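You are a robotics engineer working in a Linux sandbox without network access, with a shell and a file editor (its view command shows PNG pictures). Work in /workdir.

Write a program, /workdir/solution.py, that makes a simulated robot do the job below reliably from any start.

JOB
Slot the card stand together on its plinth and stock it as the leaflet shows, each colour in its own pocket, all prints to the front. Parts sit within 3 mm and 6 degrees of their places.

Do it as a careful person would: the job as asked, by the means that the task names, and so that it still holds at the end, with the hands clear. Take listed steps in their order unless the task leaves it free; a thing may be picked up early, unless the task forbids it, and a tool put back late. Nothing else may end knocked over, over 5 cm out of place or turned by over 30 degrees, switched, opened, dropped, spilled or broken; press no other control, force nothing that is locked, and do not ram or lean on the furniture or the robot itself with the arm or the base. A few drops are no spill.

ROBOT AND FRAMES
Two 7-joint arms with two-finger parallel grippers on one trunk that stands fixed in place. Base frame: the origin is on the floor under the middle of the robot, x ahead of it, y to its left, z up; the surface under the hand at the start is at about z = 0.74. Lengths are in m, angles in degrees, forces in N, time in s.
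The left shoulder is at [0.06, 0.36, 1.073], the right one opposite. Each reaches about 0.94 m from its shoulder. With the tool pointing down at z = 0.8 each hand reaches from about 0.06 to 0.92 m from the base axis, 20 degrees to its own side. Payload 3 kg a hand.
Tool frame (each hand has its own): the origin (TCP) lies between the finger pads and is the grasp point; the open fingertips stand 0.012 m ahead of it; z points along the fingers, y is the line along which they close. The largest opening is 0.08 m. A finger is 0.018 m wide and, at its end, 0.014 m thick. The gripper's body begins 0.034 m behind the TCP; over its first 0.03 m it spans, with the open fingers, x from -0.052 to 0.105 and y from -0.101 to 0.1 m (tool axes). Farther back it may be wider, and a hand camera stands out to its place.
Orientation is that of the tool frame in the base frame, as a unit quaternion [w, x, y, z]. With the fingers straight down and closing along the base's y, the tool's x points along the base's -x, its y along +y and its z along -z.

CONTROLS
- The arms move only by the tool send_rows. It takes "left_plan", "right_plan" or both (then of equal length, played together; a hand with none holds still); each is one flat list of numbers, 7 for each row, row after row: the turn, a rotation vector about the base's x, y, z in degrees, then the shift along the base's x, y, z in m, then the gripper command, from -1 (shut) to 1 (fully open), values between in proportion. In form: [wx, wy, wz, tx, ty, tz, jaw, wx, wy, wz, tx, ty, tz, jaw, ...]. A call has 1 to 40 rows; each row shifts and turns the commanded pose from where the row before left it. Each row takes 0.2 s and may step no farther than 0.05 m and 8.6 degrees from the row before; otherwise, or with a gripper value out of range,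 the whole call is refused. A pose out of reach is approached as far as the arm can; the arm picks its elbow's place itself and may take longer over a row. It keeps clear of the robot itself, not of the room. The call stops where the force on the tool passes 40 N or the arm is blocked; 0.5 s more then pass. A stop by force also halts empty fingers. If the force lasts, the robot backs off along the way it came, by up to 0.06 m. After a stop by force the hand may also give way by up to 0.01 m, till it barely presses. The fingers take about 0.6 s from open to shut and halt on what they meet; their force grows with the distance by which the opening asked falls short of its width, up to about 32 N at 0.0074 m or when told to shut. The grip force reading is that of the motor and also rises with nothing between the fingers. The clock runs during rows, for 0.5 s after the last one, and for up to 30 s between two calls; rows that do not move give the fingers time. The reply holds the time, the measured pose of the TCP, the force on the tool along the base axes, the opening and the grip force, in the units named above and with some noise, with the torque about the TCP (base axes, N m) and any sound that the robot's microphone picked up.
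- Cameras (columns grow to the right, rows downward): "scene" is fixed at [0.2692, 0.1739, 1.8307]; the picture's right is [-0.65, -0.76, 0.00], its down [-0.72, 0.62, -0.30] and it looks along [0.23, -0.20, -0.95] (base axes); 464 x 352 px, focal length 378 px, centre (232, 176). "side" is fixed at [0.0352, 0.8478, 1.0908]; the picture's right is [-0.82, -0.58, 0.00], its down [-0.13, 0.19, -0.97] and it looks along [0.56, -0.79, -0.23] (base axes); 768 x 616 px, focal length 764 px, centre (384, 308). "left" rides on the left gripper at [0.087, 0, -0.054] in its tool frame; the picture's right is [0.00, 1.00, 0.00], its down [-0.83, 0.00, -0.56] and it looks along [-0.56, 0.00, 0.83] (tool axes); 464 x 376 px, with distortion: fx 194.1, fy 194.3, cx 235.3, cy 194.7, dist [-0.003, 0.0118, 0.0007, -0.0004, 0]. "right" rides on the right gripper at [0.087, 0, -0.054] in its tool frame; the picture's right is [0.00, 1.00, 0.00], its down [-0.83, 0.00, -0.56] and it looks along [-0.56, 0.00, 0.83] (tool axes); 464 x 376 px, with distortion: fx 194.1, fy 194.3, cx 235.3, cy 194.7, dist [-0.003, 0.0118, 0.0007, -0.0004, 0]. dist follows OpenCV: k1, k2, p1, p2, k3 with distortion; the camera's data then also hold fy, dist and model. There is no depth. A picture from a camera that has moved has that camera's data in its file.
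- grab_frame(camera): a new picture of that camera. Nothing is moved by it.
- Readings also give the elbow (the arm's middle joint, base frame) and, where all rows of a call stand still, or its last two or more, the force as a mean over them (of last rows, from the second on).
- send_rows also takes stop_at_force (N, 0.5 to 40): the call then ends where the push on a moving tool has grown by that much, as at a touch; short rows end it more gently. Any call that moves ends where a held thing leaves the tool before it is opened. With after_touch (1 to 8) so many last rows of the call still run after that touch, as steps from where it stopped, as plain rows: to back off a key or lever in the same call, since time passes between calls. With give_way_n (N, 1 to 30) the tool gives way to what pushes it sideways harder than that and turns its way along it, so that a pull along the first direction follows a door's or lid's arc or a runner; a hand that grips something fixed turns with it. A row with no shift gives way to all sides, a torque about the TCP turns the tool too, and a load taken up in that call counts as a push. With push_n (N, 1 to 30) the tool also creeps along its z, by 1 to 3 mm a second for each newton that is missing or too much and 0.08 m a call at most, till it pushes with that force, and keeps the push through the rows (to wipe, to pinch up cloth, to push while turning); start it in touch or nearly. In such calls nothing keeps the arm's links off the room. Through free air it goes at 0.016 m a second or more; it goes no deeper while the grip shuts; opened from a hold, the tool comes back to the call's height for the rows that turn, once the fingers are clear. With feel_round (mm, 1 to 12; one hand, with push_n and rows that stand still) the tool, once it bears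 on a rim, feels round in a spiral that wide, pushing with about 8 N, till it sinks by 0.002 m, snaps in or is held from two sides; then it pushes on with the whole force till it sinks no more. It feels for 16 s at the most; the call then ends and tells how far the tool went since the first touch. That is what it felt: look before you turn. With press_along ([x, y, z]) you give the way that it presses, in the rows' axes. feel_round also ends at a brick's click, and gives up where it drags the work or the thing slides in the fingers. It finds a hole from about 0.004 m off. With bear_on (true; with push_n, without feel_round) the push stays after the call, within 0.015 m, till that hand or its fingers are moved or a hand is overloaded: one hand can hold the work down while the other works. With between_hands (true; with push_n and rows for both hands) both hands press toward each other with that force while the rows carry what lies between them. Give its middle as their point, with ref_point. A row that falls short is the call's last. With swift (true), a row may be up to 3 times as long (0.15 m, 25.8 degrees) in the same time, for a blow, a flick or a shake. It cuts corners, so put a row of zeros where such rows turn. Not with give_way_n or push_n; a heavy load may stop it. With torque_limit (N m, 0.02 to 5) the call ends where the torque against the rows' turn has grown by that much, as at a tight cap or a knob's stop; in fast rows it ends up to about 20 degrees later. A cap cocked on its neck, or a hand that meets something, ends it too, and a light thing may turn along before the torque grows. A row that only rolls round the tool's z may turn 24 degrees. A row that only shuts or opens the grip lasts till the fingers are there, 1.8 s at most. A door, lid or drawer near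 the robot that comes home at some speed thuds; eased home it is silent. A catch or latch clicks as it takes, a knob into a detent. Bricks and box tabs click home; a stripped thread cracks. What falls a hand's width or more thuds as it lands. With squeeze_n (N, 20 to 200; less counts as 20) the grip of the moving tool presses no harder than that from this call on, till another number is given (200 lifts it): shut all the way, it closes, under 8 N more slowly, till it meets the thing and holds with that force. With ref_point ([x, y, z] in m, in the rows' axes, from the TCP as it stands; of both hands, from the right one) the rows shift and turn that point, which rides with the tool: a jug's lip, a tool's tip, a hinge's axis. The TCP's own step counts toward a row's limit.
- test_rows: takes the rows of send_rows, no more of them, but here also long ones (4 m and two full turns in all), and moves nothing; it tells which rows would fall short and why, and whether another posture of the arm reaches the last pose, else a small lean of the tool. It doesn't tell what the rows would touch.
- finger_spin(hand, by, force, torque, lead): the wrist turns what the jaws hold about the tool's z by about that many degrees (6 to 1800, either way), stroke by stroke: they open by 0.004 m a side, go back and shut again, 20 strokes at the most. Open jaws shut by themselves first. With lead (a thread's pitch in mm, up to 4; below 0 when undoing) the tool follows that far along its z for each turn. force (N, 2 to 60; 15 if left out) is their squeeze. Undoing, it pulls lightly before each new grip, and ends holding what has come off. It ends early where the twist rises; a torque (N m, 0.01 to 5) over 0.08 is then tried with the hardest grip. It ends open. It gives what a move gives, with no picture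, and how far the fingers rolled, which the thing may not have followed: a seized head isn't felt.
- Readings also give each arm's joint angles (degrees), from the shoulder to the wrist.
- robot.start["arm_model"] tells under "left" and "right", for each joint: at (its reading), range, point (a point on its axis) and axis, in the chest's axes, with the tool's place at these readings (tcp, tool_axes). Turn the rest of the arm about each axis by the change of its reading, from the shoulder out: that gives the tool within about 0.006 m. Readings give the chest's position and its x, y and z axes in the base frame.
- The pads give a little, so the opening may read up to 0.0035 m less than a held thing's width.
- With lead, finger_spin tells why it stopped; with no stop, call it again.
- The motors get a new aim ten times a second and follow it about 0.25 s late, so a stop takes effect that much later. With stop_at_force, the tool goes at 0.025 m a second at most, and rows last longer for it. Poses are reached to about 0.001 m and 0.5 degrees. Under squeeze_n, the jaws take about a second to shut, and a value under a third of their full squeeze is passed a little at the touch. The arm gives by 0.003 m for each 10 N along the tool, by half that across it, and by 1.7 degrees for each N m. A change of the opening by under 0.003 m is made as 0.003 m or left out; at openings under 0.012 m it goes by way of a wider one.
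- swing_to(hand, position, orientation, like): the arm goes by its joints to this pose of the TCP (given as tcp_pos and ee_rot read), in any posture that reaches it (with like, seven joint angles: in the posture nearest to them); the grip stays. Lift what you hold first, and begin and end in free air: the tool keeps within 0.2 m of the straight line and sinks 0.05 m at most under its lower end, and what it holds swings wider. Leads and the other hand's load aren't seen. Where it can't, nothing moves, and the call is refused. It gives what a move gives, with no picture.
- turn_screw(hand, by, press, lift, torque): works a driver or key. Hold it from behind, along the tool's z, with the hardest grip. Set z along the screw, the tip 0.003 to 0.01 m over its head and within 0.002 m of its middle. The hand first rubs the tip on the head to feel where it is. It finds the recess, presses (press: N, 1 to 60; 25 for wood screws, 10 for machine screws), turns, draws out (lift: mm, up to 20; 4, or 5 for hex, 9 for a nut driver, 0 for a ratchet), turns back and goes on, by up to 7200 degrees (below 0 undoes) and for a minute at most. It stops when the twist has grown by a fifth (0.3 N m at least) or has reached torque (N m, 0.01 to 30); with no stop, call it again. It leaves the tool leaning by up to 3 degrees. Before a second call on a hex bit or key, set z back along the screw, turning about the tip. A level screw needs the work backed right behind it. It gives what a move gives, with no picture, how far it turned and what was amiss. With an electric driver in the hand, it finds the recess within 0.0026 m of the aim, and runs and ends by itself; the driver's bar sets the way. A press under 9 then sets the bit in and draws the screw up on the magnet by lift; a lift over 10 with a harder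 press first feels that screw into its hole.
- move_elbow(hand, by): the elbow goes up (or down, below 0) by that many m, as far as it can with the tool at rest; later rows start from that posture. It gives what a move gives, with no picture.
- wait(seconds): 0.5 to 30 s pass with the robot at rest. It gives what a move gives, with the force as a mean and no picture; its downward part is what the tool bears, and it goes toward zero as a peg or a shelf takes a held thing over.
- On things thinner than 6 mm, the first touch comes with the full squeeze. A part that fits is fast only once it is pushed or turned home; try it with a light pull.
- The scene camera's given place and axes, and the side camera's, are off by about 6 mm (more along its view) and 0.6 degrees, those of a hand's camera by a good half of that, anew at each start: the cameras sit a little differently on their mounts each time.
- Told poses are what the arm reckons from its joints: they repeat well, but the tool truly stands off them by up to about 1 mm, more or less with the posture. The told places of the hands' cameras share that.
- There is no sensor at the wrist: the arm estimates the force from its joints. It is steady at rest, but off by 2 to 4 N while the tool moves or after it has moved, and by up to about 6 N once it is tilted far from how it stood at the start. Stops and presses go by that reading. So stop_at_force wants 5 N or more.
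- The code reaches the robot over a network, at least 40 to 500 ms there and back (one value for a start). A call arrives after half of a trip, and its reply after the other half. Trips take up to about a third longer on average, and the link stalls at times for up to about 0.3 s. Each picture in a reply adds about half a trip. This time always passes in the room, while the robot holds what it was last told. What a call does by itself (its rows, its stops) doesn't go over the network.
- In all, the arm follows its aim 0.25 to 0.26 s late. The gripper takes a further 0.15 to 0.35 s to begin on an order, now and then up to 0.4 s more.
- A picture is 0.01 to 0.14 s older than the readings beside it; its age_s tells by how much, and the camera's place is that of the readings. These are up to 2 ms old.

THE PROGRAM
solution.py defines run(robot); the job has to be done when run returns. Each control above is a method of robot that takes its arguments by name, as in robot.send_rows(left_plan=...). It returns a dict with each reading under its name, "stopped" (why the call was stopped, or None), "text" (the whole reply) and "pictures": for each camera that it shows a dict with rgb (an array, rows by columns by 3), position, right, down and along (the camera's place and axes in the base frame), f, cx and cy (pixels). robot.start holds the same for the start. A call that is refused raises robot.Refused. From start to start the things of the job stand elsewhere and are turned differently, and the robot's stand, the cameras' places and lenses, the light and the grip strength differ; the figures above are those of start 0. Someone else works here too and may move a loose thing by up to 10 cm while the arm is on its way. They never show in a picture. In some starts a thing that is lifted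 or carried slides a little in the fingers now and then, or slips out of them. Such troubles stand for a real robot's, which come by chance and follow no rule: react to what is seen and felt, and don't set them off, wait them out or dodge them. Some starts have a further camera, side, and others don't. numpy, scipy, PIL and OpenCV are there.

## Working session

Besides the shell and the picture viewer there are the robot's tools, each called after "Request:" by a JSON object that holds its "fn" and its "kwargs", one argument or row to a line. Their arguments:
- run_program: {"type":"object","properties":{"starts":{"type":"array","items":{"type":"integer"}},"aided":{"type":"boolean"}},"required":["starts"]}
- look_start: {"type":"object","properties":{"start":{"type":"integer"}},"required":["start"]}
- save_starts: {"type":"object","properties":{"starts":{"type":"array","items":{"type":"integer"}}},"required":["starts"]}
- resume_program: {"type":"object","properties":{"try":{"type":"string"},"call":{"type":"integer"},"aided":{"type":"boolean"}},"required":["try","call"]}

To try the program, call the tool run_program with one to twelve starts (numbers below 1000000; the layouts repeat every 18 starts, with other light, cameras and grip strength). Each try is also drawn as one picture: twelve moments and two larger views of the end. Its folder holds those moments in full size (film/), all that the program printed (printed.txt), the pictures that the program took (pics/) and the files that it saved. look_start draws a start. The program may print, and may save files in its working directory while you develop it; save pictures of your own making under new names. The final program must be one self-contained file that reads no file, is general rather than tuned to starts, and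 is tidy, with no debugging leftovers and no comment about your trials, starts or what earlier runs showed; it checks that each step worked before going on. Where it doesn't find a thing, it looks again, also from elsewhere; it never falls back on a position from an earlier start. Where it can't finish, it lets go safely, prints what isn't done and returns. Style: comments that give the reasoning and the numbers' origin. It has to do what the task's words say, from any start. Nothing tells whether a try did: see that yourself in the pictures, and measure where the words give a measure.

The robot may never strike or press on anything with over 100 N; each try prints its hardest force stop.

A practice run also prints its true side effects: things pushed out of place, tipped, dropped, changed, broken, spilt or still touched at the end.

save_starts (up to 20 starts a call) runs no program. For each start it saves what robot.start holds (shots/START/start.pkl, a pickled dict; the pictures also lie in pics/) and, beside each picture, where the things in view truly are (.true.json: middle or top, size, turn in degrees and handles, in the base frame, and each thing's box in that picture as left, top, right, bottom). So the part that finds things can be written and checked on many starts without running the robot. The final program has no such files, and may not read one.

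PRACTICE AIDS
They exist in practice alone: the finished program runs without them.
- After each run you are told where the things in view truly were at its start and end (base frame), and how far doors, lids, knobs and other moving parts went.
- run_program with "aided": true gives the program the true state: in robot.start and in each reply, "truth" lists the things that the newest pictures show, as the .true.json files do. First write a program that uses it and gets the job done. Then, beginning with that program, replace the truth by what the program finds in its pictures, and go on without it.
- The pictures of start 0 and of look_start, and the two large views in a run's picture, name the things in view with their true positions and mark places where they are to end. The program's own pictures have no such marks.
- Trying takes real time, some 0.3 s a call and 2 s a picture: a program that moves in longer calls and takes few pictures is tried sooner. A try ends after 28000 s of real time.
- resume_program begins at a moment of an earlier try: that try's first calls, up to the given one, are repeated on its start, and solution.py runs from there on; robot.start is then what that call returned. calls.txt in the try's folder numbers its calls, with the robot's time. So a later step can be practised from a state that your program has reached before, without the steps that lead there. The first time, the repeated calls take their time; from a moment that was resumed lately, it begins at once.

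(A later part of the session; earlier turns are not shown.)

View /workdir/v/a.png

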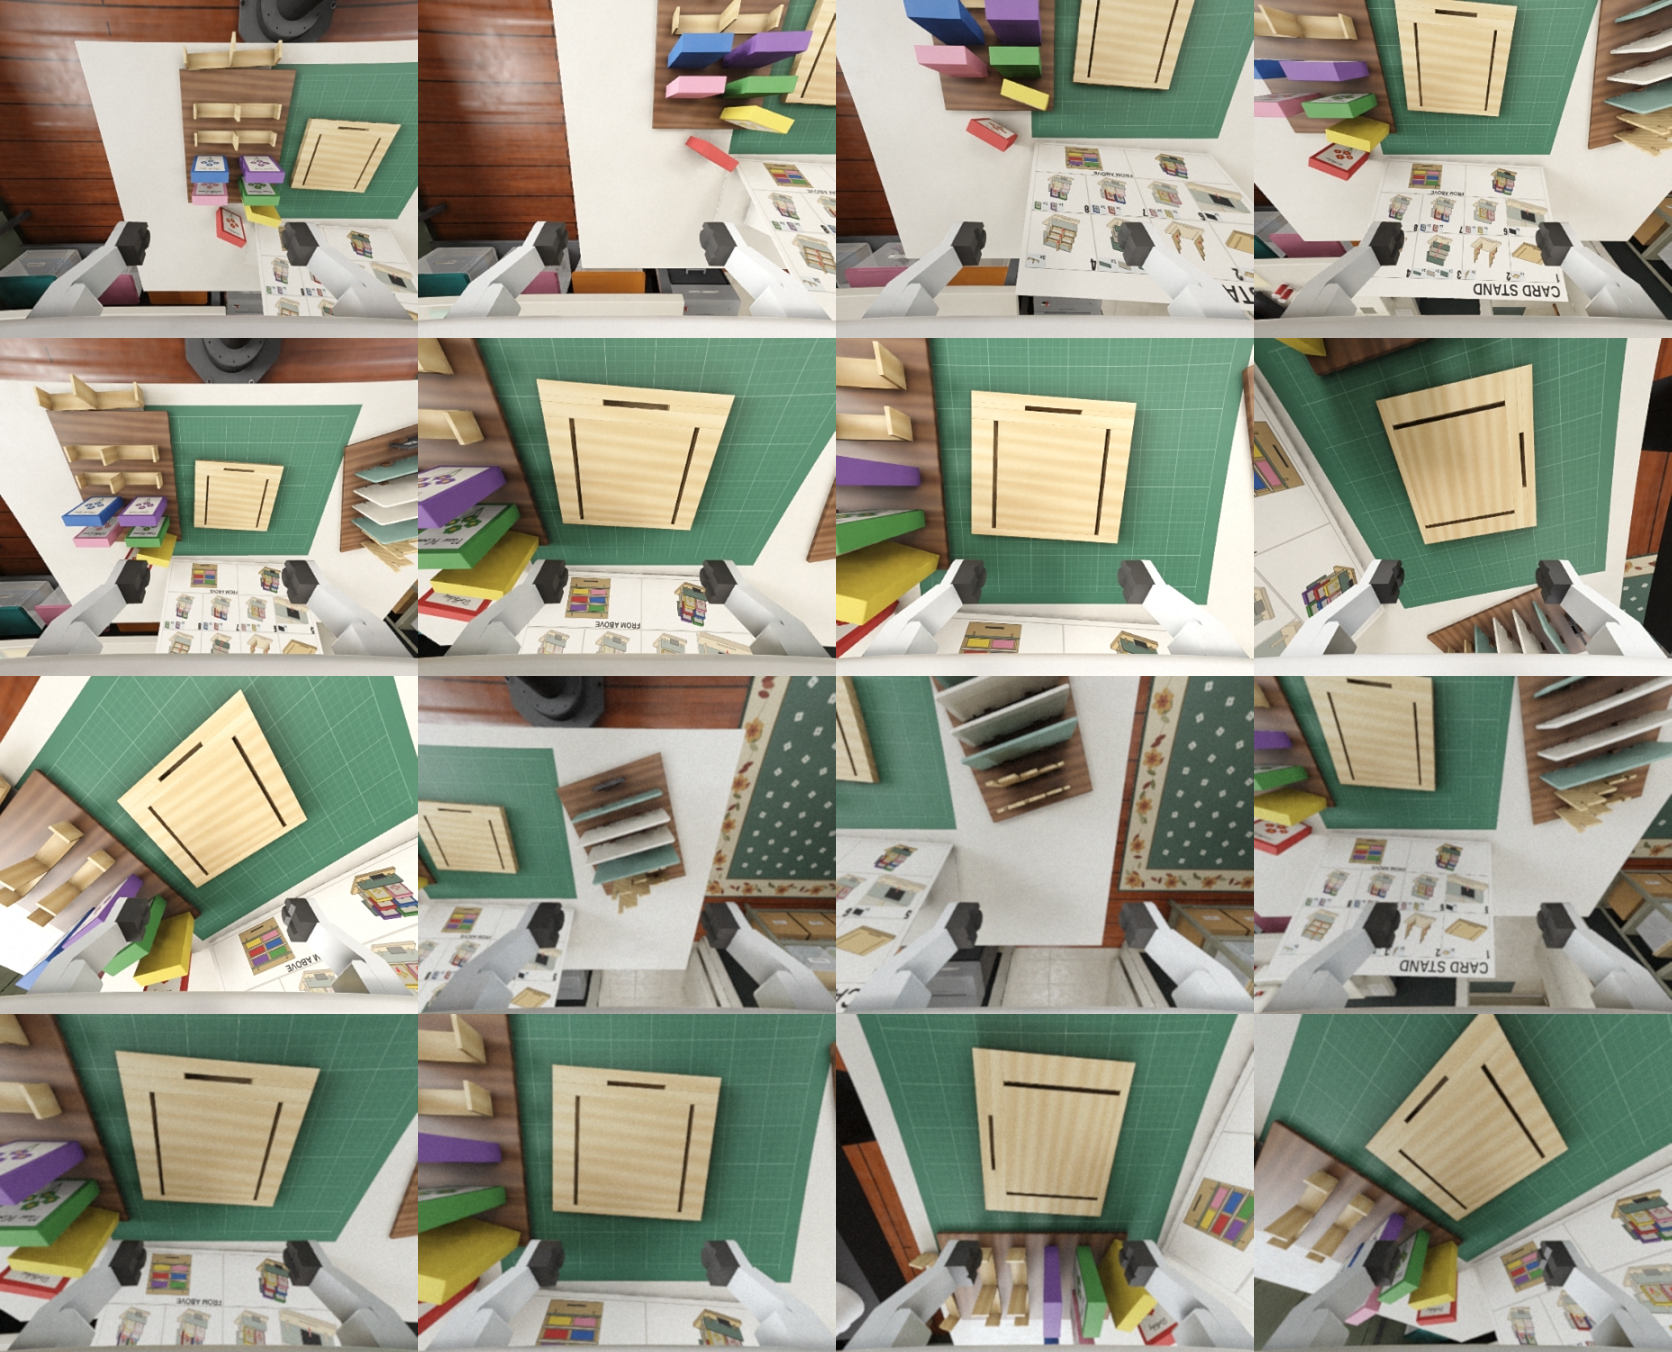

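Request:
{"fn": "run_program", "kwargs": {
  "starts": [1,2,3,4,5,6,7,8,9],
  "aided": true
}}

```text
start 1: the program ran to its end; ended at 56 s after 37 calls; force stops 0; side effects: none; picture: runs/008_start1/film.png
truly, at the start (base frame, m): card stand plinth middle [0.528, -0.066, 0.748], turned -90.0 degrees; price sign middle [0.383, 0.251, 0.77], turned -96.0 degrees; low cross board middle [0.428, 0.246, 0.777], turned -96.0 degrees; cross board middle [0.473, 0.241, 0.792], turned -96.0 degrees; cross board middle [0.518, 0.236, 0.792], turned -96.0 degrees; tall cross board middle [0.562, 0.231, 0.797], turned -96.0 degrees; stepped cheek middle [0.607, 0.226, 0.802], turned -96.0 degrees; stepped cheek middle [0.652, 0.221, 0.802], turned -96.0 degrees; pocket shelf middle [0.345, -0.36, 0.778], turned -90.0 degrees; pocket shelf middle [0.404, -0.36, 0.778], turned -90.0 degrees; pocket shelf middle [0.463, -0.36, 0.778], turned -90.0 degrees; note card pack middle [0.624, -0.543, 0.752], turned -2.0 degrees; note card pack middle [0.701, -0.405, 0.79], turned 46.0 degrees; note card pack middle [0.525, -0.472, 0.798], turned 75.0 degrees; note card pack middle [0.791, -0.304, 0.79], turned 0.0 degrees; note card pack middle [0.578, -0.304, 0.798], turned -90.0 degrees
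truly, at the end (base frame, m): card stand plinth middle [0.528, -0.066, 0.748], turned -90.0 degrees; price sign middle [0.383, 0.251, 0.77], turned -96.0 degrees; low cross board middle [0.428, 0.246, 0.777], turned -96.0 degrees; cross board middle [0.473, 0.241, 0.792], turned -96.0 degrees; cross board middle [0.518, 0.236, 0.792], turned -96.0 degrees; tall cross board middle [0.562, 0.231, 0.797], turned -96.0 degrees; stepped cheek middle [0.607, 0.226, 0.802], turned -96.0 degrees; stepped cheek middle [0.652, 0.221, 0.802], turned -96.0 degrees; pocket shelf middle [0.345, -0.36, 0.778], turned -90.0 degrees; pocket shelf middle [0.404, -0.36, 0.778], turned -90.0 degrees; pocket shelf middle [0.463, -0.36, 0.778], turned -90.0 degrees; note card pack middle [0.624, -0.543, 0.752], turned -2.0 degrees; note card pack middle [0.701, -0.405, 0.79], turned 46.0 degrees; note card pack middle [0.525, -0.472, 0.798], turned 75.0 degrees; note card pack middle [0.791, -0.304, 0.79], turned 0.0 degrees; note card pack middle [0.578, -0.304, 0.798], turned -90.0 degrees
left [-38. -46.   0. 155.   0.  72. -38.] 19 dq 0.1 [0.37 0.34] 3.0 1.8 None
right [  0. -26.   0. 140.   0.  74.   0.] 34 dq 0.2 [0.41 0.34] 1.3 1.0 None
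right [-10.  27.  -0.  77.  -3.  91. -10.] 47 dq 0.6 [0.4  0.13] 3.5 1.7 None
right [12. 40.  0. 56.  3. 99. 13.] 26 dq 1.1 [1.61 0.13] 2.3 1.2 None
right [33. 13. -0. 98. -0. 69. 33.] 68 dq 2.4 [0.71 0.28] 2.9 2.8 None
right [ 35. -17.   0. 134.   3.  68.  34.] 40 dq 0.9 [0.11 0.13] 2.6 1.4 None
right [ 32.  14.  -0. 126.  -0.  41.  32.] 48 dq 0.5 [0.95 0.28] 2.5 1.2 None
right [25. 36.  0. 91. 11. 77. 21.] 61 dq 0.2 [0.53 0.23] 2.6 1.3 None
right [ 36.  19.  -0. 115.  -8.  54. -34.] 59 dq 0.2 [0.29 0.16] 3.0 1.4 None
right [ 27.  14.   0. 121.  12.  49.  59.] 53 dq 0.7 [0.47 0.35] 3.9 1.9 None
right [ 17.  -1.  -0. 115.  -0.  65.  17.] 59 dq 3.5 [0.5  0.34] 2.6 1.2 None
right [-38. -47.   0. 155.  -0.  72. -38.] 19 dq 0.3 [0.41 0.26] 2.6 1.5 None
left [ -0. -30.   0. 143.  -0.  75.  -0.] 31 dq 0.2 [0.7  0.14] 2.2 1.2 None
left [-5. 25. -0. 79. -1. 90. -5.] 49 dq 2.7 [0.83 0.07] 3.4 1.7 None
left [ 24.   4.  -0. 109.   0.  66.  24.] 65 dq 8.7 [0.66 0.28] 2.6 1.2 None
left [ 42.  25.  -0. 108.  -0.  47.  42.] 66 dq 0.7 [0.42 0.16] 2.5 1.2 None
left [34. 49.  0. 67. 14. 85. 31.] 37 dq 1.0 [0.58 0.29] 2.8 1.3 None
left [ 46.  31.  -0.  96.  -8.  61. -40.] 66 dq 1.7 [0.31 0.26] 3.3 1.6 None
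left [ 42.  24.  -0. 108.  -0.  48.  -3.] 66 dq 2.8 [0.36 0.12] 2.5 1.2 None

start 2: the program ran to its end; ended at 43 s after 37 calls; force stops 0; side effects: none; picture: runs/008_start2/film.png
truly, at the start (base frame, m): card stand plinth middle [0.618, -0.04, 0.748], turned -95.0 degrees; price sign middle [0.48, 0.283, 0.77], turned -70.0 degrees; low cross board middle [0.522, 0.298, 0.777], turned -70.0 degrees; cross board middle [0.564, 0.314, 0.792], turned -70.0 degrees; cross board middle [0.607, 0.329, 0.792], turned -70.0 degrees; tall cross board middle [0.649, 0.344, 0.797], turned -70.0 degrees; stepped cheek middle [0.691, 0.359, 0.802], turned -70.0 degrees; stepped cheek middle [0.734, 0.374, 0.802], turned -70.0 degrees; pocket shelf middle [0.455, -0.375, 0.778], turned -86.0 degrees; pocket shelf middle [0.504, -0.31, 0.778], turned -90.0 degrees; pocket shelf middle [0.572, -0.337, 0.778], turned -94.0 degrees; note card pack middle [0.796, -0.441, 0.79], turned -54.0 degrees; note card pack middle [0.804, -0.347, 0.79], turned 29.0 degrees; note card pack middle [0.622, -0.366, 0.798], turned -90.0 degrees; note card pack middle [0.813, -0.219, 0.768], turned 50.0 degrees; note card pack middle [0.678, -0.254, 0.798], turned -90.0 degrees
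truly, at the end (base frame, m): card stand plinth middle [0.618, -0.04, 0.748], turned -95.0 degrees; price sign middle [0.48, 0.283, 0.77], turned -70.0 degrees; low cross board middle [0.522, 0.298, 0.777], turned -70.0 degrees; cross board middle [0.564, 0.314, 0.792], turned -70.0 degrees; cross board middle [0.607, 0.329, 0.792], turned -70.0 degrees; tall cross board middle [0.649, 0.344, 0.797], turned -70.0 degrees; stepped cheek middle [0.691, 0.359, 0.802], turned -70.0 degrees; stepped cheek middle [0.734, 0.374, 0.802], turned -70.0 degrees; pocket shelf middle [0.455, -0.375, 0.778], turned -86.0 degrees; pocket shelf middle [0.504, -0.31, 0.778], turned -90.0 degrees; pocket shelf middle [0.572, -0.337, 0.778], turned -94.0 degrees; note card pack middle [0.796, -0.441, 0.79], turned -54.0 degrees; note card pack middle [0.804, -0.347, 0.79], turned 29.0 degrees; note card pack middle [0.622, -0.366, 0.798], turned -90.0 degrees; note card pack middle [0.813, -0.219, 0.768], turned 50.0 degrees; note card pack middle [0.678, -0.254, 0.798], turned -90.0 degrees
left [-38. -46.  -0. 155.   0.  72. -38.] 19 dq 0.2 [0.51 0.34] 2.6 1.6 None
right [  0. -26.   0. 140.   0.  74.  -0.] 34 dq 0.4 [0.46 0.46] 1.4 1.1 None
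right [-10.  27.  -0.  77.  -3.  91. -10.] 47 dq 1.2 [0.47 0.07] 2.7 1.5 None
right [12. 40.  0. 56.  3. 99. 13.] 26 dq 1.4 [1.56 0.24] 1.5 0.8 None
right [33. 13.  0. 98.  0. 69. 33.] 68 dq 3.4 [0.64 0.11] 2.2 1.2 None
right [ 35. -17.   0. 134.   3.  68.  34.] 40 dq 1.5 [0.53 0.3 ] 1.9 1.1 None
right [ 30.  27.   0. 105.   0.  48.  30.] 69 dq 0.4 [0.73 0.36] 2.1 1.2 None
right [24. 58.  0. 51. 10. 94. 23.] 21 dq 2.8 [0.25 0.07] 2.4 1.4 None
right [ 33.  33.  -0.  92.  -7.  62. -38.] 62 dq 0.8 [0.6  0.24] 2.4 1.3 None
right [25. 29.  0. 99. 11. 57. 60.] 59 dq 1.2 [0.52 0.27] 3.1 1.7 None
right [ 17.  -1.   0. 115.   0.  65.  17.] 59 dq 2.1 [0.94 0.26] 2.1 1.1 None
right [-38. -47.   0. 155.   0.  72. -38.] 19 dq 0.1 [0.46 0.26] 2.4 1.4 None
left [ -0. -30.  -0. 143.   0.  75.  -0.] 31 dq 0.2 [0.35 0.31] 2.0 1.1 None
left [-5. 25. -0. 79. -1. 90. -5.] 49 dq 2.6 [0.58 0.29] 2.7 1.5 None
left [ 24.   4.  -0. 109.   0.  66.  24.] 65 dq 8.8 [0.78 0.11] 1.9 1.0 None
left [36. 34. -0. 93.  0. 53. 36.] 63 dq 0.6 [0.68 0.11] 1.9 1.0 None
left [27. 64.  5. 41.  8. 96. 29.] -1 dq 52.2 [69.78 25.  ] 0.0 0.1 it found no way there; nothing moved
left [ 40.  40.  -0.  81.  -8.  66. -47.] 51 dq 1.2 [0.26 0.1 ] 3.0 1.7 None
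left [36. 33. -0. 94.  0. 53. -9.] 64 dq 0.3 [0.22 0.34] 1.8 1.0 None

start 3: the program ran to its end; ended at 43 s after 37 calls; force stops 0; side effects: none; picture: runs/008_start3/film.png
truly, at the start (base frame, m): card stand plinth middle [0.464, -0.015, 0.748], turned -95.0 degrees; price sign middle [0.314, 0.242, 0.77], turned -82.0 degrees; low cross board middle [0.359, 0.248, 0.777], turned -82.0 degrees; cross board middle [0.403, 0.255, 0.792], turned -82.0 degrees; cross board middle [0.448, 0.262, 0.792], turned -82.0 degrees; tall cross board middle [0.492, 0.268, 0.797], turned -82.0 degrees; stepped cheek middle [0.537, 0.275, 0.802], turned -82.0 degrees; stepped cheek middle [0.581, 0.282, 0.802], turned -82.0 degrees; pocket shelf middle [0.295, -0.31, 0.778], turned -90.0 degrees; pocket shelf middle [0.354, -0.31, 0.778], turned -90.0 degrees; pocket shelf middle [0.413, -0.31, 0.778], turned -90.0 degrees; note card pack middle [0.537, -0.418, 0.798], turned 167.0 degrees; note card pack middle [0.533, -0.144, 0.766], turned 51.0 degrees; note card pack middle [0.472, -0.366, 0.798], turned -90.0 degrees; note card pack middle [0.654, -0.356, 0.79], turned -17.0 degrees; note card pack middle [0.528, -0.254, 0.798], turned -90.0 degrees
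truly, at the end (base frame, m): card stand plinth middle [0.464, -0.015, 0.748], turned -95.0 degrees; price sign middle [0.314, 0.242, 0.77], turned -82.0 degrees; low cross board middle [0.359, 0.248, 0.777], turned -82.0 degrees; cross board middle [0.403, 0.255, 0.792], turned -82.0 degrees; cross board middle [0.448, 0.262, 0.792], turned -82.0 degrees; tall cross board middle [0.492, 0.268, 0.797], turned -82.0 degrees; stepped cheek middle [0.537, 0.275, 0.802], turned -82.0 degrees; stepped cheek middle [0.581, 0.282, 0.802], turned -82.0 degrees; pocket shelf middle [0.295, -0.31, 0.778], turned -90.0 degrees; pocket shelf middle [0.354, -0.31, 0.778], turned -90.0 degrees; pocket shelf middle [0.413, -0.31, 0.778], turned -90.0 degrees; note card pack middle [0.537, -0.418, 0.798], turned 167.0 degrees; note card pack middle [0.533, -0.144, 0.766], turned 51.0 degrees; note card pack middle [0.472, -0.366, 0.798], turned -90.0 degrees; note card pack middle [0.654, -0.356, 0.79], turned -17.0 degrees; note card pack middle [0.528, -0.254, 0.798], turned -90.0 degrees
left [-38. -46.   0. 155.   0.  72. -38.] 19 dq 0.2 [1.12 0.34] 2.3 1.5 None
right [  0. -26.  -0. 140.  -0.  74.   0.] 34 dq 0.2 [0.35 0.18] 1.4 1.0 None
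right [-10.  27.  -0.  77.  -3.  91. -10.] 47 dq 0.6 [1.35 0.24] 2.7 1.5 None
right [12. 40.  0. 56.  3. 99. 13.] 26 dq 0.4 [1.59 0.31] 1.5 0.8 None
right [33. 13.  0. 98. -0. 69. 33.] 68 dq 1.0 [0.62 0.26] 2.0 1.3 None
right [ 35. -17.   0. 134.   3.  68.  34.] 40 dq 3.0 [0.38 0.45] 1.8 1.0 None
right [ 40.  10.  -0. 130.  -0.  39.  40.] 44 dq 1.0 [0.26 0.41] 1.7 0.9 None
right [ 32.  30.   0. 100.  14.  72.  25.] 69 dq 0.1 [0.35 0.12] 1.7 1.0 None
right [ 44.  16.  -0. 119.  -6.  54. -27.] 55 dq 2.4 [0.41 0.32] 2.1 1.3 None
right [ 35.  10.   0. 127.  13.  46.  66.] 47 dq 3.3 [0.26 0.14] 3.0 1.7 None
right [ 17.  -1.  -0. 115.  -0.  65.  17.] 59 dq 10.0 [0.47 0.28] 2.0 1.1 None
right [-38. -46.   0. 155.  -0.  72. -38.] 19 dq 0.1 [0.58 0.23] 2.6 1.5 None
left [ -0. -30.   0. 143.  -0.  75.  -0.] 31 dq 0.2 [0.69 0.15] 2.0 1.2 None
left [-5. 25. -0. 79. -1. 90. -5.] 49 dq 2.6 [0.3  0.17] 2.7 1.6 None
left [ 24.   4.  -0. 109.   0.  66.  24.] 65 dq 8.7 [0.71 0.34] 2.4 1.4 None
left [ 43.  13.  -0. 126.  -0.  40.  43.] 48 dq 1.2 [1.16 0.28] 1.6 0.9 None
left [34. 33.  0. 96. 14. 73. 28.] 66 dq 0.8 [0.52 0.12] 2.5 1.4 None
left [ 47.  18.  -0. 116.  -8.  53. -38.] 58 dq 2.3 [0.7  0.35] 2.4 1.3 None
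left [ 43.  12.  -0. 127.  -0.  41.  -2.] 47 dq 1.5 [0.43 0.35] 1.7 1.0 None

start 4: the program ran to its end; ended at 44 s after 37 calls; force stops 0; side effects: none; picture: runs/008_start4/film.png
truly, at the start (base frame, m): card stand plinth middle [0.472, -0.012, 0.748], turned -88.0 degrees; price sign middle [0.31, 0.23, 0.77], turned -78.0 degrees; low cross board middle [0.354, 0.239, 0.777], turned -78.0 degrees; cross board middle [0.398, 0.248, 0.792], turned -78.0 degrees; cross board middle [0.442, 0.258, 0.792], turned -78.0 degrees; tall cross board middle [0.486, 0.267, 0.797], turned -78.0 degrees; stepped cheek middle [0.53, 0.276, 0.802], turned -78.0 degrees; stepped cheek middle [0.574, 0.285, 0.802], turned -78.0 degrees; pocket shelf middle [0.293, -0.37, 0.778], turned 79.0 degrees; pocket shelf middle [0.359, -0.321, 0.778], turned -90.0 degrees; pocket shelf middle [0.418, -0.322, 0.778], turned -90.0 degrees; note card pack middle [0.615, -0.512, 0.752], turned -136.0 degrees; note card pack middle [0.678, -0.275, 0.752], turned 70.0 degrees; note card pack middle [0.476, -0.378, 0.798], turned -90.0 degrees; note card pack middle [0.675, -0.382, 0.752], turned 69.0 degrees; note card pack middle [0.53, -0.204, 0.798], turned 104.0 degrees
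truly, at the end (base frame, m): card stand plinth middle [0.472, -0.012, 0.748], turned -88.0 degrees; price sign middle [0.31, 0.23, 0.77], turned -78.0 degrees; low cross board middle [0.354, 0.239, 0.777], turned -78.0 degrees; cross board middle [0.398, 0.248, 0.792], turned -78.0 degrees; cross board middle [0.442, 0.258, 0.792], turned -78.0 degrees; tall cross board middle [0.486, 0.267, 0.797], turned -78.0 degrees; stepped cheek middle [0.53, 0.276, 0.802], turned -78.0 degrees; stepped cheek middle [0.574, 0.285, 0.802], turned -78.0 degrees; pocket shelf middle [0.293, -0.37, 0.778], turned 79.0 degrees; pocket shelf middle [0.359, -0.321, 0.778], turned -90.0 degrees; pocket shelf middle [0.418, -0.322, 0.778], turned -90.0 degrees; note card pack middle [0.615, -0.512, 0.752], turned -136.0 degrees; note card pack middle [0.678, -0.275, 0.752], turned 70.0 degrees; note card pack middle [0.476, -0.378, 0.798], turned -90.0 degrees; note card pack middle [0.675, -0.382, 0.752], turned 69.0 degrees; note card pack middle [0.53, -0.204, 0.798], turned 104.0 degrees
left [-38. -46.  -0. 155.  -0.  72. -38.] 19 dq 0.2 [0.51 0.26] 2.3 1.3 None
right [ -0. -26.  -0. 140.  -0.  74.  -0.] 34 dq 0.4 [0.47 0.36] 1.6 1.0 None
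right [-10.  27.  -0.  77.  -3.  91. -10.] 47 dq 1.3 [0.83 0.24] 2.7 1.5 None
right [12. 40.  0. 56.  3. 99. 13.] 26 dq 0.4 [1.02 0.18] 1.7 1.0 None
right [33. 13.  0. 98. -0. 69. 33.] 68 dq 1.3 [0.22 0.16] 2.1 1.2 None
right [ 35. -17.   0. 134.   3.  68.  34.] 40 dq 3.2 [1.   0.17] 2.0 1.1 None
right [ 40.  12.  -0. 129.  -0.  40.  40.] 45 dq 0.8 [0.66 0.4 ] 1.7 1.0 None
right [32. 31.  0. 98. 13. 73. 26.] 68 dq 0.2 [0.2  0.24] 1.8 1.0 None
right [ 43.  17.  -0. 117.  -6.  54. -28.] 57 dq 1.7 [0.56 0.28] 2.2 1.2 None
right [ 35.  11.   0. 125.  13.  46.  66.] 49 dq 0.9 [0.21 0.31] 3.3 1.9 None
right [ 17.  -1.   0. 115.  -0.  65.  17.] 59 dq 7.3 [0.81 0.2 ] 2.2 1.2 None
right [-38. -46.   0. 155.  -0.  72. -38.] 19 dq 0.3 [0.49 0.38] 2.6 1.5 None
left [  0. -30.  -0. 143.  -0.  75.   0.] 31 dq 0.1 [0.6  0.18] 1.9 1.2 None
left [-5. 25. -0. 79. -1. 90. -5.] 49 dq 2.6 [0.5  0.13] 2.7 1.5 None
left [ 24.   4.  -0. 109.  -0.  66.  24.] 65 dq 8.8 [0.81 0.28] 2.5 1.3 None
left [ 42.  14.  -0. 125.  -0.  41.  42.] 49 dq 1.6 [0.52 0.16] 1.7 0.9 None
left [33. 34.  0. 94. 14. 74. 27.] 64 dq 1.2 [0.72 0.24] 2.6 1.4 None
left [ 46.  19.  -0. 115.  -9.  54. -39.] 59 dq 2.0 [0.43 0.31] 2.5 1.4 None
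left [ 42.  12.  -0. 126.  -0.  42.  -3.] 48 dq 1.8 [0.12 0.24] 1.9 1.1 None

start 5: the program ran to its end; ended at 44 s after 37 calls; force stops 0; side effects: none; picture: runs/008_start5/film.png
truly, at the start (base frame, m): card stand plinth middle [0.457, -0.013, 0.748], turned -92.0 degrees; price sign middle [0.316, 0.361, 0.77], turned -100.0 degrees; low cross board middle [0.36, 0.353, 0.777], turned -100.0 degrees; cross board middle [0.404, 0.346, 0.792], turned -100.0 degrees; cross board middle [0.449, 0.338, 0.792], turned -100.0 degrees; tall cross board middle [0.493, 0.33, 0.797], turned -100.0 degrees; stepped cheek middle [0.537, 0.322, 0.802], turned -100.0 degrees; stepped cheek middle [0.582, 0.314, 0.802], turned -100.0 degrees; pocket shelf middle [0.295, -0.26, 0.778], turned -90.0 degrees; pocket shelf middle [0.354, -0.26, 0.778], turned -90.0 degrees; pocket shelf middle [0.413, -0.26, 0.778], turned -90.0 degrees; note card pack middle [0.543, -0.445, 0.752], turned -151.0 degrees; note card pack middle [0.568, -0.195, 0.798], turned 90.0 degrees; note card pack middle [0.395, -0.415, 0.79], turned 42.0 degrees; note card pack middle [0.652, -0.329, 0.79], turned 127.0 degrees; note card pack middle [0.528, -0.204, 0.798], turned -90.0 degrees
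truly, at the end (base frame, m): card stand plinth middle [0.457, -0.013, 0.748], turned -92.0 degrees; price sign middle [0.316, 0.361, 0.77], turned -100.0 degrees; low cross board middle [0.36, 0.353, 0.777], turned -100.0 degrees; cross board middle [0.404, 0.346, 0.792], turned -100.0 degrees; cross board middle [0.449, 0.338, 0.792], turned -100.0 degrees; tall cross board middle [0.493, 0.33, 0.797], turned -100.0 degrees; stepped cheek middle [0.537, 0.322, 0.802], turned -100.0 degrees; stepped cheek middle [0.582, 0.314, 0.802], turned -100.0 degrees; pocket shelf middle [0.295, -0.26, 0.778], turned -90.0 degrees; pocket shelf middle [0.354, -0.26, 0.778], turned -90.0 degrees; pocket shelf middle [0.413, -0.26, 0.778], turned -90.0 degrees; note card pack middle [0.543, -0.445, 0.752], turned -151.0 degrees; note card pack middle [0.568, -0.195, 0.798], turned 90.0 degrees; note card pack middle [0.395, -0.415, 0.79], turned 42.0 degrees; note card pack middle [0.652, -0.329, 0.79], turned 127.0 degrees; note card pack middle [0.528, -0.204, 0.798], turned -90.0 degrees
left [-38. -46.  -0. 155.  -0.  72. -38.] 19 dq 0.3 [0.41 0.26] 2.1 1.3 None
right [ -0. -26.  -0. 140.   0.  74.  -0.] 34 dq 0.4 [0.8  0.56] 1.6 0.9 None
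right [-10.  27.  -0.  77.  -3.  91. -10.] 47 dq 0.8 [0.56 0.26] 2.8 1.5 None
right [12. 40.  0. 56.  3. 99. 13.] 26 dq 0.7 [1.28 0.37] 1.6 0.9 None
right [33. 13. -0. 98.  0. 69. 33.] 68 dq 1.7 [0.49 0.26] 2.1 1.2 None
right [ 35. -17.   0. 134.   3.  68.  34.] 40 dq 3.5 [0.38 0.37] 2.1 1.3 None
right [ 41.  10.   0. 131.   0.  39.  41.] 43 dq 0.8 [0.63 0.28] 1.9 1.2 None
right [ 32.  29.   0. 101.  14.  71.  26.] 70 dq 0.1 [0.47 0.17] 1.8 1.1 None
right [ 44.  16.  -0. 119.  -6.  54. -27.] 55 dq 2.5 [0.47 0.26] 2.1 1.2 None
right [ 36.  10.   0. 128.  14.  46.  66.] 46 dq 1.8 [0.59 0.16] 3.1 1.8 None
right [ 17.  -1.  -0. 115.   0.  65.  17.] 59 dq 8.9 [1.12 0.11] 2.3 1.3 None
right [-38. -46.  -0. 155.   0.  72. -38.] 19 dq 0.1 [0.37 0.28] 2.7 1.7 None
left [  0. -30.  -0. 143.   0.  75.   0.] 31 dq 0.2 [0.56 0.27] 1.9 1.2 None
left [-5. 25. -0. 79. -1. 90. -5.] 49 dq 2.6 [0.25 0.37] 2.7 1.5 None
left [ 24.   4.  -0. 109.  -0.  66.  24.] 65 dq 8.7 [1.3 0.2] 2.5 1.5 None
left [ 43.  12.  -0. 128.  -0.  40.  43.] 46 dq 1.4 [0.41 0.11] 1.7 1.0 None
left [34. 32.  0. 97. 14. 72. 28.] 67 dq 0.2 [0.5  0.13] 2.6 1.4 None
left [ 47.  17.  -0. 117.  -8.  53. -37.] 57 dq 3.6 [0.39 0.26] 2.4 1.3 None
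left [ 43.  11.  -0. 128.  -0.  41.  -2.] 46 dq 0.2 [0.12 0.25] 1.9 1.0 None

start 6: the program ran to its end; ended at 46 s after 37 calls; force stops 0; side effects: none; picture: runs/008_start6/film.png
truly, at the start (base frame, m): card stand plinth middle [0.571, 0.018, 0.748], turned -87.0 degrees; price sign middle [0.414, 0.271, 0.77], turned -74.0 degrees; low cross board middle [0.457, 0.283, 0.777], turned -74.0 degrees; cross board middle [0.5, 0.296, 0.792], turned -74.0 degrees; cross board middle [0.544, 0.308, 0.792], turned -74.0 degrees; tall cross board middle [0.587, 0.321, 0.797], turned -74.0 degrees; stepped cheek middle [0.63, 0.333, 0.802], turned -74.0 degrees; stepped cheek middle [0.673, 0.346, 0.802], turned -74.0 degrees; pocket shelf middle [0.395, -0.26, 0.778], turned -90.0 degrees; pocket shelf middle [0.454, -0.26, 0.778], turned -90.0 degrees; pocket shelf middle [0.513, -0.26, 0.778], turned -90.0 degrees; note card pack middle [0.746, -0.39, 0.79], turned 136.0 degrees; note card pack middle [0.766, -0.283, 0.79], turned 149.0 degrees; note card pack middle [0.572, -0.316, 0.798], turned -90.0 degrees; note card pack middle [0.724, -0.161, 0.796], turned -163.0 degrees; note card pack middle [0.628, -0.204, 0.798], turned -90.0 degrees
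truly, at the end (base frame, m): card stand plinth middle [0.571, 0.018, 0.748], turned -87.0 degrees; price sign middle [0.414, 0.271, 0.77], turned -74.0 degrees; low cross board middle [0.457, 0.283, 0.777], turned -74.0 degrees; cross board middle [0.5, 0.296, 0.792], turned -74.0 degrees; cross board middle [0.544, 0.308, 0.792], turned -74.0 degrees; tall cross board middle [0.587, 0.321, 0.797], turned -74.0 degrees; stepped cheek middle [0.63, 0.333, 0.802], turned -74.0 degrees; stepped cheek middle [0.673, 0.346, 0.802], turned -74.0 degrees; pocket shelf middle [0.395, -0.26, 0.778], turned -90.0 degrees; pocket shelf middle [0.454, -0.26, 0.778], turned -90.0 degrees; pocket shelf middle [0.513, -0.26, 0.778], turned -90.0 degrees; note card pack middle [0.746, -0.39, 0.79], turned 136.0 degrees; note card pack middle [0.766, -0.283, 0.79], turned 149.0 degrees; note card pack middle [0.572, -0.316, 0.798], turned -90.0 degrees; note card pack middle [0.724, -0.161, 0.796], turned -163.0 degrees; note card pack middle [0.628, -0.204, 0.798], turned -90.0 degrees
left [-38. -46.  -0. 155.  -0.  72. -38.] 19 dq 0.2 [1.14 0.16] 2.3 1.5 None
right [ -0. -26.  -0. 140.  -0.  74.  -0.] 34 dq 0.3 [0.46 0.45] 1.3 0.9 None
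right [-10.  27.  -0.  77.  -3.  91. -10.] 47 dq 0.7 [0.86 0.13] 2.7 1.5 None
right [12. 40.  0. 56.  3. 99. 13.] 26 dq 0.8 [1.21 0.05] 1.8 0.9 None
right [33. 13. -0. 98.  0. 69. 33.] 68 dq 2.2 [0.68 0.28] 2.2 1.2 None
right [ 35. -17.   0. 134.   3.  68.  34.] 40 dq 1.4 [0.4  0.27] 2.2 1.2 None
right [ 36.  26.  -0. 107.   0.  47.  36.] 67 dq 2.3 [0.46 0.26] 2.2 1.2 None
right [29. 53.  0. 61. 12. 88. 27.] 31 dq 0.3 [0.65 0.24] 2.2 1.3 None
right [ 40.  32.  -0.  93.  -6.  63. -32.] 63 dq 2.6 [0.34 0.28] 2.4 1.2 None
right [ 32.  26.   0. 102.  11.  55.  65.] 54 dq 1.8 [0.29 0.18] 3.3 1.8 None
right [ 17.  -1.  -0. 115.   0.  65.  17.] 59 dq 5.2 [0.82 0.26] 2.3 1.2 None
right [-38. -46.  -0. 155.  -0.  72. -38.] 19 dq 0.1 [0.62 0.  ] 2.6 1.5 None
left [ -0. -30.  -0. 143.  -0.  75.  -0.] 31 dq 0.2 [0.47 0.15] 2.0 1.2 None
left [-5. 25. -0. 79. -1. 90. -5.] 49 dq 2.5 [0.44 0.17] 2.8 1.6 None
left [ 24.   4.  -0. 109.   0.  66.  24.] 65 dq 8.8 [1.14 0.11] 2.6 1.4 None
left [ 34.  22.  -0. 112.  -0.  45.  34.] 62 dq 0.9 [1.09 0.34] 1.7 0.9 None
left [27. 48.  0. 69. 11. 85. 24.] 39 dq 0.9 [0.71 0.23] 2.9 1.6 None
left [ 38.  27.  -0. 103.  -9.  57. -47.] 71 dq 2.0 [0.57 0.18] 2.7 1.5 None
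left [ 34.  21.  -0. 113.  -0.  46. -11.] 61 dq 0.5 [0.6  0.27] 1.8 1.0 None

start 7: the program ran to its end; ended at 59 s after 37 calls; force stops 0; side effects: none; picture: runs/008_start7/film.png
truly, at the start (base frame, m): card stand plinth middle [0.458, -0.002, 0.748], turned -102.0 degrees; price sign middle [0.315, 0.293, 0.77], turned -76.0 degrees; low cross board middle [0.358, 0.304, 0.777], turned -76.0 degrees; cross board middle [0.402, 0.314, 0.792], turned -76.0 degrees; cross board middle [0.446, 0.325, 0.792], turned -76.0 degrees; tall cross board middle [0.489, 0.336, 0.797], turned -76.0 degrees; stepped cheek middle [0.533, 0.347, 0.802], turned -76.0 degrees; stepped cheek middle [0.577, 0.357, 0.802], turned -76.0 degrees; pocket shelf middle [0.295, -0.31, 0.778], turned -90.0 degrees; pocket shelf middle [0.354, -0.31, 0.778], turned -90.0 degrees; pocket shelf middle [0.413, -0.31, 0.778], turned -90.0 degrees; note card pack middle [0.539, -0.397, 0.798], turned 96.0 degrees; note card pack middle [0.587, -0.335, 0.798], turned -81.0 degrees; note card pack middle [0.472, -0.366, 0.798], turned -90.0 degrees; note card pack middle [0.738, -0.367, 0.79], turned 32.0 degrees; note card pack middle [0.528, -0.254, 0.798], turned -90.0 degrees
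truly, at the end (base frame, m): card stand plinth middle [0.458, -0.002, 0.748], turned -102.0 degrees; price sign middle [0.315, 0.293, 0.77], turned -76.0 degrees; low cross board middle [0.358, 0.304, 0.777], turned -76.0 degrees; cross board middle [0.402, 0.314, 0.792], turned -76.0 degrees; cross board middle [0.446, 0.325, 0.792], turned -76.0 degrees; tall cross board middle [0.489, 0.336, 0.797], turned -76.0 degrees; stepped cheek middle [0.533, 0.347, 0.802], turned -76.0 degrees; stepped cheek middle [0.577, 0.357, 0.802], turned -76.0 degrees; pocket shelf middle [0.295, -0.31, 0.778], turned -90.0 degrees; pocket shelf middle [0.354, -0.31, 0.778], turned -90.0 degrees; pocket shelf middle [0.413, -0.31, 0.778], turned -90.0 degrees; note card pack middle [0.539, -0.397, 0.798], turned 96.0 degrees; note card pack middle [0.587, -0.335, 0.798], turned -81.0 degrees; note card pack middle [0.472, -0.366, 0.798], turned -90.0 degrees; note card pack middle [0.738, -0.367, 0.79], turned 32.0 degrees; note card pack middle [0.528, -0.254, 0.798], turned -90.0 degrees
left [-38. -46.   0. 155.   0.  72. -38.] 19 dq 0.2 [0.42 0.36] 2.8 1.5 None
right [ -0. -26.   0. 140.  -0.  74.  -0.] 34 dq 1.1 [0.24 0.32] 1.5 1.1 None
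right [-10.  27.  -0.  77.  -3.  91. -10.] 47 dq 0.4 [0.17 0.26] 3.7 2.0 None
right [12. 40.  0. 56.  3. 99. 13.] 26 dq 0.7 [1.65 0.21] 2.4 1.1 None
right [33. 13. -0. 98. -0. 69. 33.] 68 dq 2.4 [0.99 0.43] 3.0 2.9 None
right [ 35. -17.   0. 134.   3.  68.  34.] 40 dq 1.4 [0.45 0.23] 2.8 1.3 None
right [ 42.  11.   0. 130.  -0.  39.  42.] 44 dq 0.9 [1.06 0.34] 2.5 1.2 None
right [33. 30.  0. 99. 14. 72. 27.] 69 dq 0.4 [0.61 0.13] 2.7 1.2 None
right [ 45.  17.  -0. 118.  -6.  54. -26.] 56 dq 2.2 [0.49 0.24] 3.0 1.4 None
right [ 37.  11.   0. 127.  14.  46.  67.] 47 dq 0.3 [0.77 0.22] 3.9 2.0 None
right [ 17.  -0.   0. 115.  -0.  65.  17.] 59 dq 7.0 [0.71 0.26] 3.0 1.5 None
right [-38. -46.   0. 155.  -0.  72. -38.] 19 dq 0.2 [0.91 0.16] 2.9 2.0 None
left [  0. -30.   0. 143.   0.  75.   0.] 31 dq 0.1 [0.66 0.16] 2.2 1.4 None
left [-5. 25. -0. 79. -1. 90. -5.] 49 dq 2.5 [0.72 0.07] 3.6 1.8 None
left [ 24.   4.   0. 109.   0.  66.  24.] 65 dq 8.8 [0.98 0.11] 3.3 1.6 None
left [ 42.  11.   0. 129.   0.  40.  42.] 45 dq 1.4 [0.95 0.11] 2.5 1.2 None
left [33. 31.  0. 99. 14. 72. 27.] 68 dq 0.6 [0.75 0.18] 2.7 1.2 None
left [ 46.  16.  -0. 119.  -9.  52. -38.] 55 dq 2.5 [0.69 0.26] 4.0 1.9 None
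left [ 42.  10.   0. 129.   0.  41.  -3.] 45 dq 1.1 [0.88 0.18] 2.6 1.1 None

start 8: the program ran to its end; ended at 57 s after 37 calls; force stops 0; side effects: none; picture: runs/008_start8/film.png
truly, at the start (base frame, m): card stand plinth middle [0.457, 0.035, 0.748], turned -95.0 degrees; price sign middle [0.324, 0.374, 0.77], turned -91.0 degrees; low cross board middle [0.369, 0.373, 0.777], turned -91.0 degrees; cross board middle [0.414, 0.372, 0.792], turned -91.0 degrees; cross board middle [0.459, 0.371, 0.792], turned -91.0 degrees; tall cross board middle [0.504, 0.369, 0.797], turned -91.0 degrees; stepped cheek middle [0.549, 0.368, 0.802], turned -91.0 degrees; stepped cheek middle [0.594, 0.367, 0.802], turned -91.0 degrees; pocket shelf middle [0.288, -0.308, 0.778], turned -89.0 degrees; pocket shelf middle [0.354, -0.26, 0.778], turned -90.0 degrees; pocket shelf middle [0.417, -0.24, 0.778], turned -79.0 degrees; note card pack middle [0.547, -0.447, 0.79], turned -71.0 degrees; note card pack middle [0.67, -0.212, 0.752], turned 98.0 degrees; note card pack middle [0.472, -0.316, 0.798], turned -90.0 degrees; note card pack middle [0.551, -0.111, 0.79], turned 180.0 degrees; note card pack middle [0.528, -0.204, 0.798], turned -90.0 degrees
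truly, at the end (base frame, m): card stand plinth middle [0.457, 0.035, 0.748], turned -95.0 degrees; price sign middle [0.324, 0.374, 0.77], turned -91.0 degrees; low cross board middle [0.369, 0.373, 0.777], turned -91.0 degrees; cross board middle [0.414, 0.372, 0.792], turned -91.0 degrees; cross board middle [0.459, 0.371, 0.792], turned -91.0 degrees; tall cross board middle [0.504, 0.369, 0.797], turned -91.0 degrees; stepped cheek middle [0.549, 0.368, 0.802], turned -91.0 degrees; stepped cheek middle [0.594, 0.367, 0.802], turned -91.0 degrees; pocket shelf middle [0.288, -0.308, 0.778], turned -89.0 degrees; pocket shelf middle [0.354, -0.26, 0.778], turned -90.0 degrees; pocket shelf middle [0.417, -0.24, 0.778], turned -79.0 degrees; note card pack middle [0.547, -0.447, 0.79], turned -71.0 degrees; note card pack middle [0.67, -0.212, 0.752], turned 98.0 degrees; note card pack middle [0.472, -0.316, 0.798], turned -90.0 degrees; note card pack middle [0.551, -0.111, 0.79], turned 180.0 degrees; note card pack middle [0.528, -0.204, 0.798], turned -90.0 degrees
left [-38. -46.   0. 155.  -0.  72. -38.] 19 dq 0.4 [0.59 0.28] 2.7 1.5 None
right [ -0. -26.   0. 140.  -0.  74.  -0.] 34 dq 0.3 [0.33 0.33] 1.8 1.3 None
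right [-10.  27.  -0.  77.  -3.  91. -10.] 47 dq 1.1 [0.87 0.13] 3.4 1.8 None
right [12. 40.  0. 56.  3. 99. 13.] 26 dq 0.6 [1.94 0.37] 2.2 1.1 None
right [33. 13.  0. 98. -0. 69. 33.] 68 dq 1.7 [0.36 0.16] 2.8 2.7 None
right [ 35. -17.   0. 134.   3.  68.  34.] 40 dq 3.6 [0.81 0.29] 2.6 1.3 None
right [ 45.  15.   0. 124.  -0.  41.  45.] 50 dq 1.1 [0.31 0.2 ] 2.6 1.2 None
right [36. 34.  0. 94. 15. 73. 29.] 64 dq 1.2 [0.43 0.21] 2.4 1.2 None
right [ 48.  21.  -0. 112.  -5.  57. -24.] 62 dq 2.1 [0.66 0.26] 2.8 1.5 None
right [ 40.  14.   0. 122.  13.  47.  71.] 48 dq 1.6 [0.27 0.26] 3.8 2.1 None
right [ 17.  -1.   0. 115.  -0.  65.  17.] 59 dq 9.6 [1.1  0.28] 3.6 2.1 None
right [-38. -46.   0. 155.  -0.  72. -38.] 19 dq 0.3 [0.62 0.47] 2.9 2.2 None
left [  0. -30.  -0. 143.   0.  75.   0.] 31 dq 0.3 [0.1  0.39] 2.3 1.6 None
left [-5. 25. -0. 79. -1. 90. -5.] 49 dq 2.4 [0.55 0.29] 3.4 1.9 None
left [ 25.   4.   0. 109.  -0.  66.  24.] 65 dq 8.9 [1.02 0.11] 3.2 1.7 None
left [ 39.   8.   0. 134.  -0.  38.  39.] 40 dq 1.0 [0.95 0.26] 2.3 1.1 None
left [ 31.  28.   0. 104.  13.  71.  24.] 70 dq 1.6 [1.09 0.18] 2.5 1.2 None
left [ 44.  12.  -0. 125.  -9.  50. -40.] 49 dq 0.3 [0.84 0.21] 3.1 1.6 None
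left [ 39.   6.  -0. 134.  -0.  39.  -6.] 40 dq 2.9 [0.33 0.12] 3.1 1.5 None

start 9: the program ran to its end; ended at 62 s after 37 calls; force stops 0; side effects: none; picture: runs/008_start9/film.png
truly, at the start (base frame, m): card stand plinth middle [0.514, 0.102, 0.748], turned -87.0 degrees; price sign middle [0.358, 0.397, 0.77], turned -99.0 degrees; low cross board middle [0.403, 0.39, 0.777], turned -99.0 degrees; cross board middle [0.447, 0.383, 0.792], turned -99.0 degrees; cross board middle [0.492, 0.376, 0.792], turned -99.0 degrees; tall cross board middle [0.536, 0.369, 0.797], turned -99.0 degrees; stepped cheek middle [0.581, 0.362, 0.802], turned -99.0 degrees; stepped cheek middle [0.625, 0.356, 0.802], turned -99.0 degrees; pocket shelf middle [0.329, -0.284, 0.778], turned 105.0 degrees; pocket shelf middle [0.404, -0.26, 0.778], turned -90.0 degrees; pocket shelf middle [0.463, -0.26, 0.778], turned -90.0 degrees; note card pack middle [0.552, -0.443, 0.79], turned -148.0 degrees; note card pack middle [0.642, -0.18, 0.798], turned 139.0 degrees; note card pack middle [0.522, -0.316, 0.798], turned -90.0 degrees; note card pack middle [0.653, -0.297, 0.798], turned 14.0 degrees; note card pack middle [0.578, -0.204, 0.798], turned -90.0 degrees
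truly, at the end (base frame, m): card stand plinth middle [0.514, 0.102, 0.748], turned -87.0 degrees; price sign middle [0.358, 0.397, 0.77], turned -99.0 degrees; low cross board middle [0.403, 0.39, 0.777], turned -99.0 degrees; cross board middle [0.447, 0.383, 0.792], turned -99.0 degrees; cross board middle [0.492, 0.376, 0.792], turned -99.0 degrees; tall cross board middle [0.536, 0.369, 0.797], turned -99.0 degrees; stepped cheek middle [0.581, 0.362, 0.802], turned -99.0 degrees; stepped cheek middle [0.625, 0.356, 0.802], turned -99.0 degrees; pocket shelf middle [0.329, -0.284, 0.778], turned 105.0 degrees; pocket shelf middle [0.404, -0.26, 0.778], turned -90.0 degrees; pocket shelf middle [0.463, -0.26, 0.778], turned -90.0 degrees; note card pack middle [0.552, -0.443, 0.79], turned -148.0 degrees; note card pack middle [0.642, -0.18, 0.798], turned 139.0 degrees; note card pack middle [0.522, -0.316, 0.798], turned -90.0 degrees; note card pack middle [0.653, -0.297, 0.798], turned 14.0 degrees; note card pack middle [0.578, -0.204, 0.798], turned -90.0 degrees
left [-38. -46.  -0. 155.  -0.  72. -38.] 19 dq 0.2 [0.22 0.16] 2.5 1.4 None
right [ -0. -26.   0. 140.  -0.  74.  -0.] 34 dq 0.3 [0.53 0.23] 2.6 1.8 None
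right [-10.  27.  -0.  77.  -3.  91. -10.] 47 dq 1.2 [0.42 0.33] 3.9 1.8 None
right [12. 40.  0. 56.  3. 99. 13.] 26 dq 0.8 [2.29 0.37] 2.3 1.2 None
right [33. 13. -0. 98. -0. 69. 33.] 68 dq 1.6 [0.3  0.34] 3.0 1.4 None
right [ 35. -17.   0. 134.   3.  68.  34.] 40 dq 3.5 [0.72 0.37] 2.8 1.3 None
right [ 45.  27.  -0. 104.  -0.  48.  45.] 70 dq 1.2 [0.59 0.32] 3.1 1.4 None
right [37. 52.  0. 63. 15. 86. 34.] 33 dq 0.7 [0.81 0.26] 3.1 1.4 None
right [ 48.  35.  -0.  88.  -5.  66. -25.] 58 dq 1.4 [0.62 0.28] 3.1 1.5 None
right [ 41.  27.   0. 102.  12.  53.  74.] 45 dq 0.8 [0.26 0.14] 4.2 2.1 None
right [ 17.  -1.   0. 115.  -0.  65.  17.] 59 dq 7.1 [0.75 0.32] 3.3 1.5 None
right [-38. -46.   0. 155.   0.  72. -38.] 19 dq 0.2 [0.73 0.28] 2.9 1.8 None
left [  0. -30.  -0. 143.  -0.  75.   0.] 31 dq 0.2 [0.3  0.12] 2.2 1.3 None
left [-5. 25. -0. 79. -1. 90. -5.] 49 dq 2.5 [0.18 0.31] 3.7 1.8 None
left [ 24.   4.  -0. 109.   0.  66.  24.] 65 dq 8.8 [1.3  0.16] 3.5 3.5 None
left [ 30.   9.  -0. 132.   0.  39.  30.] 42 dq 1.0 [0.61 0.26] 2.6 1.2 None
left [23. 31.  0. 98. 10. 74. 19.] 68 dq 1.8 [0.65 0.33] 2.7 1.5 None
left [ 34.  12.  -0. 125. -11.  49. -48.] 49 dq 2.6 [0.81 0.08] 3.4 1.6 None
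left [ 30.   8.  -0. 133.   0.  40. -15.] 41 dq 0.8 [0.89 0.12] 3.4 1.6 None
```

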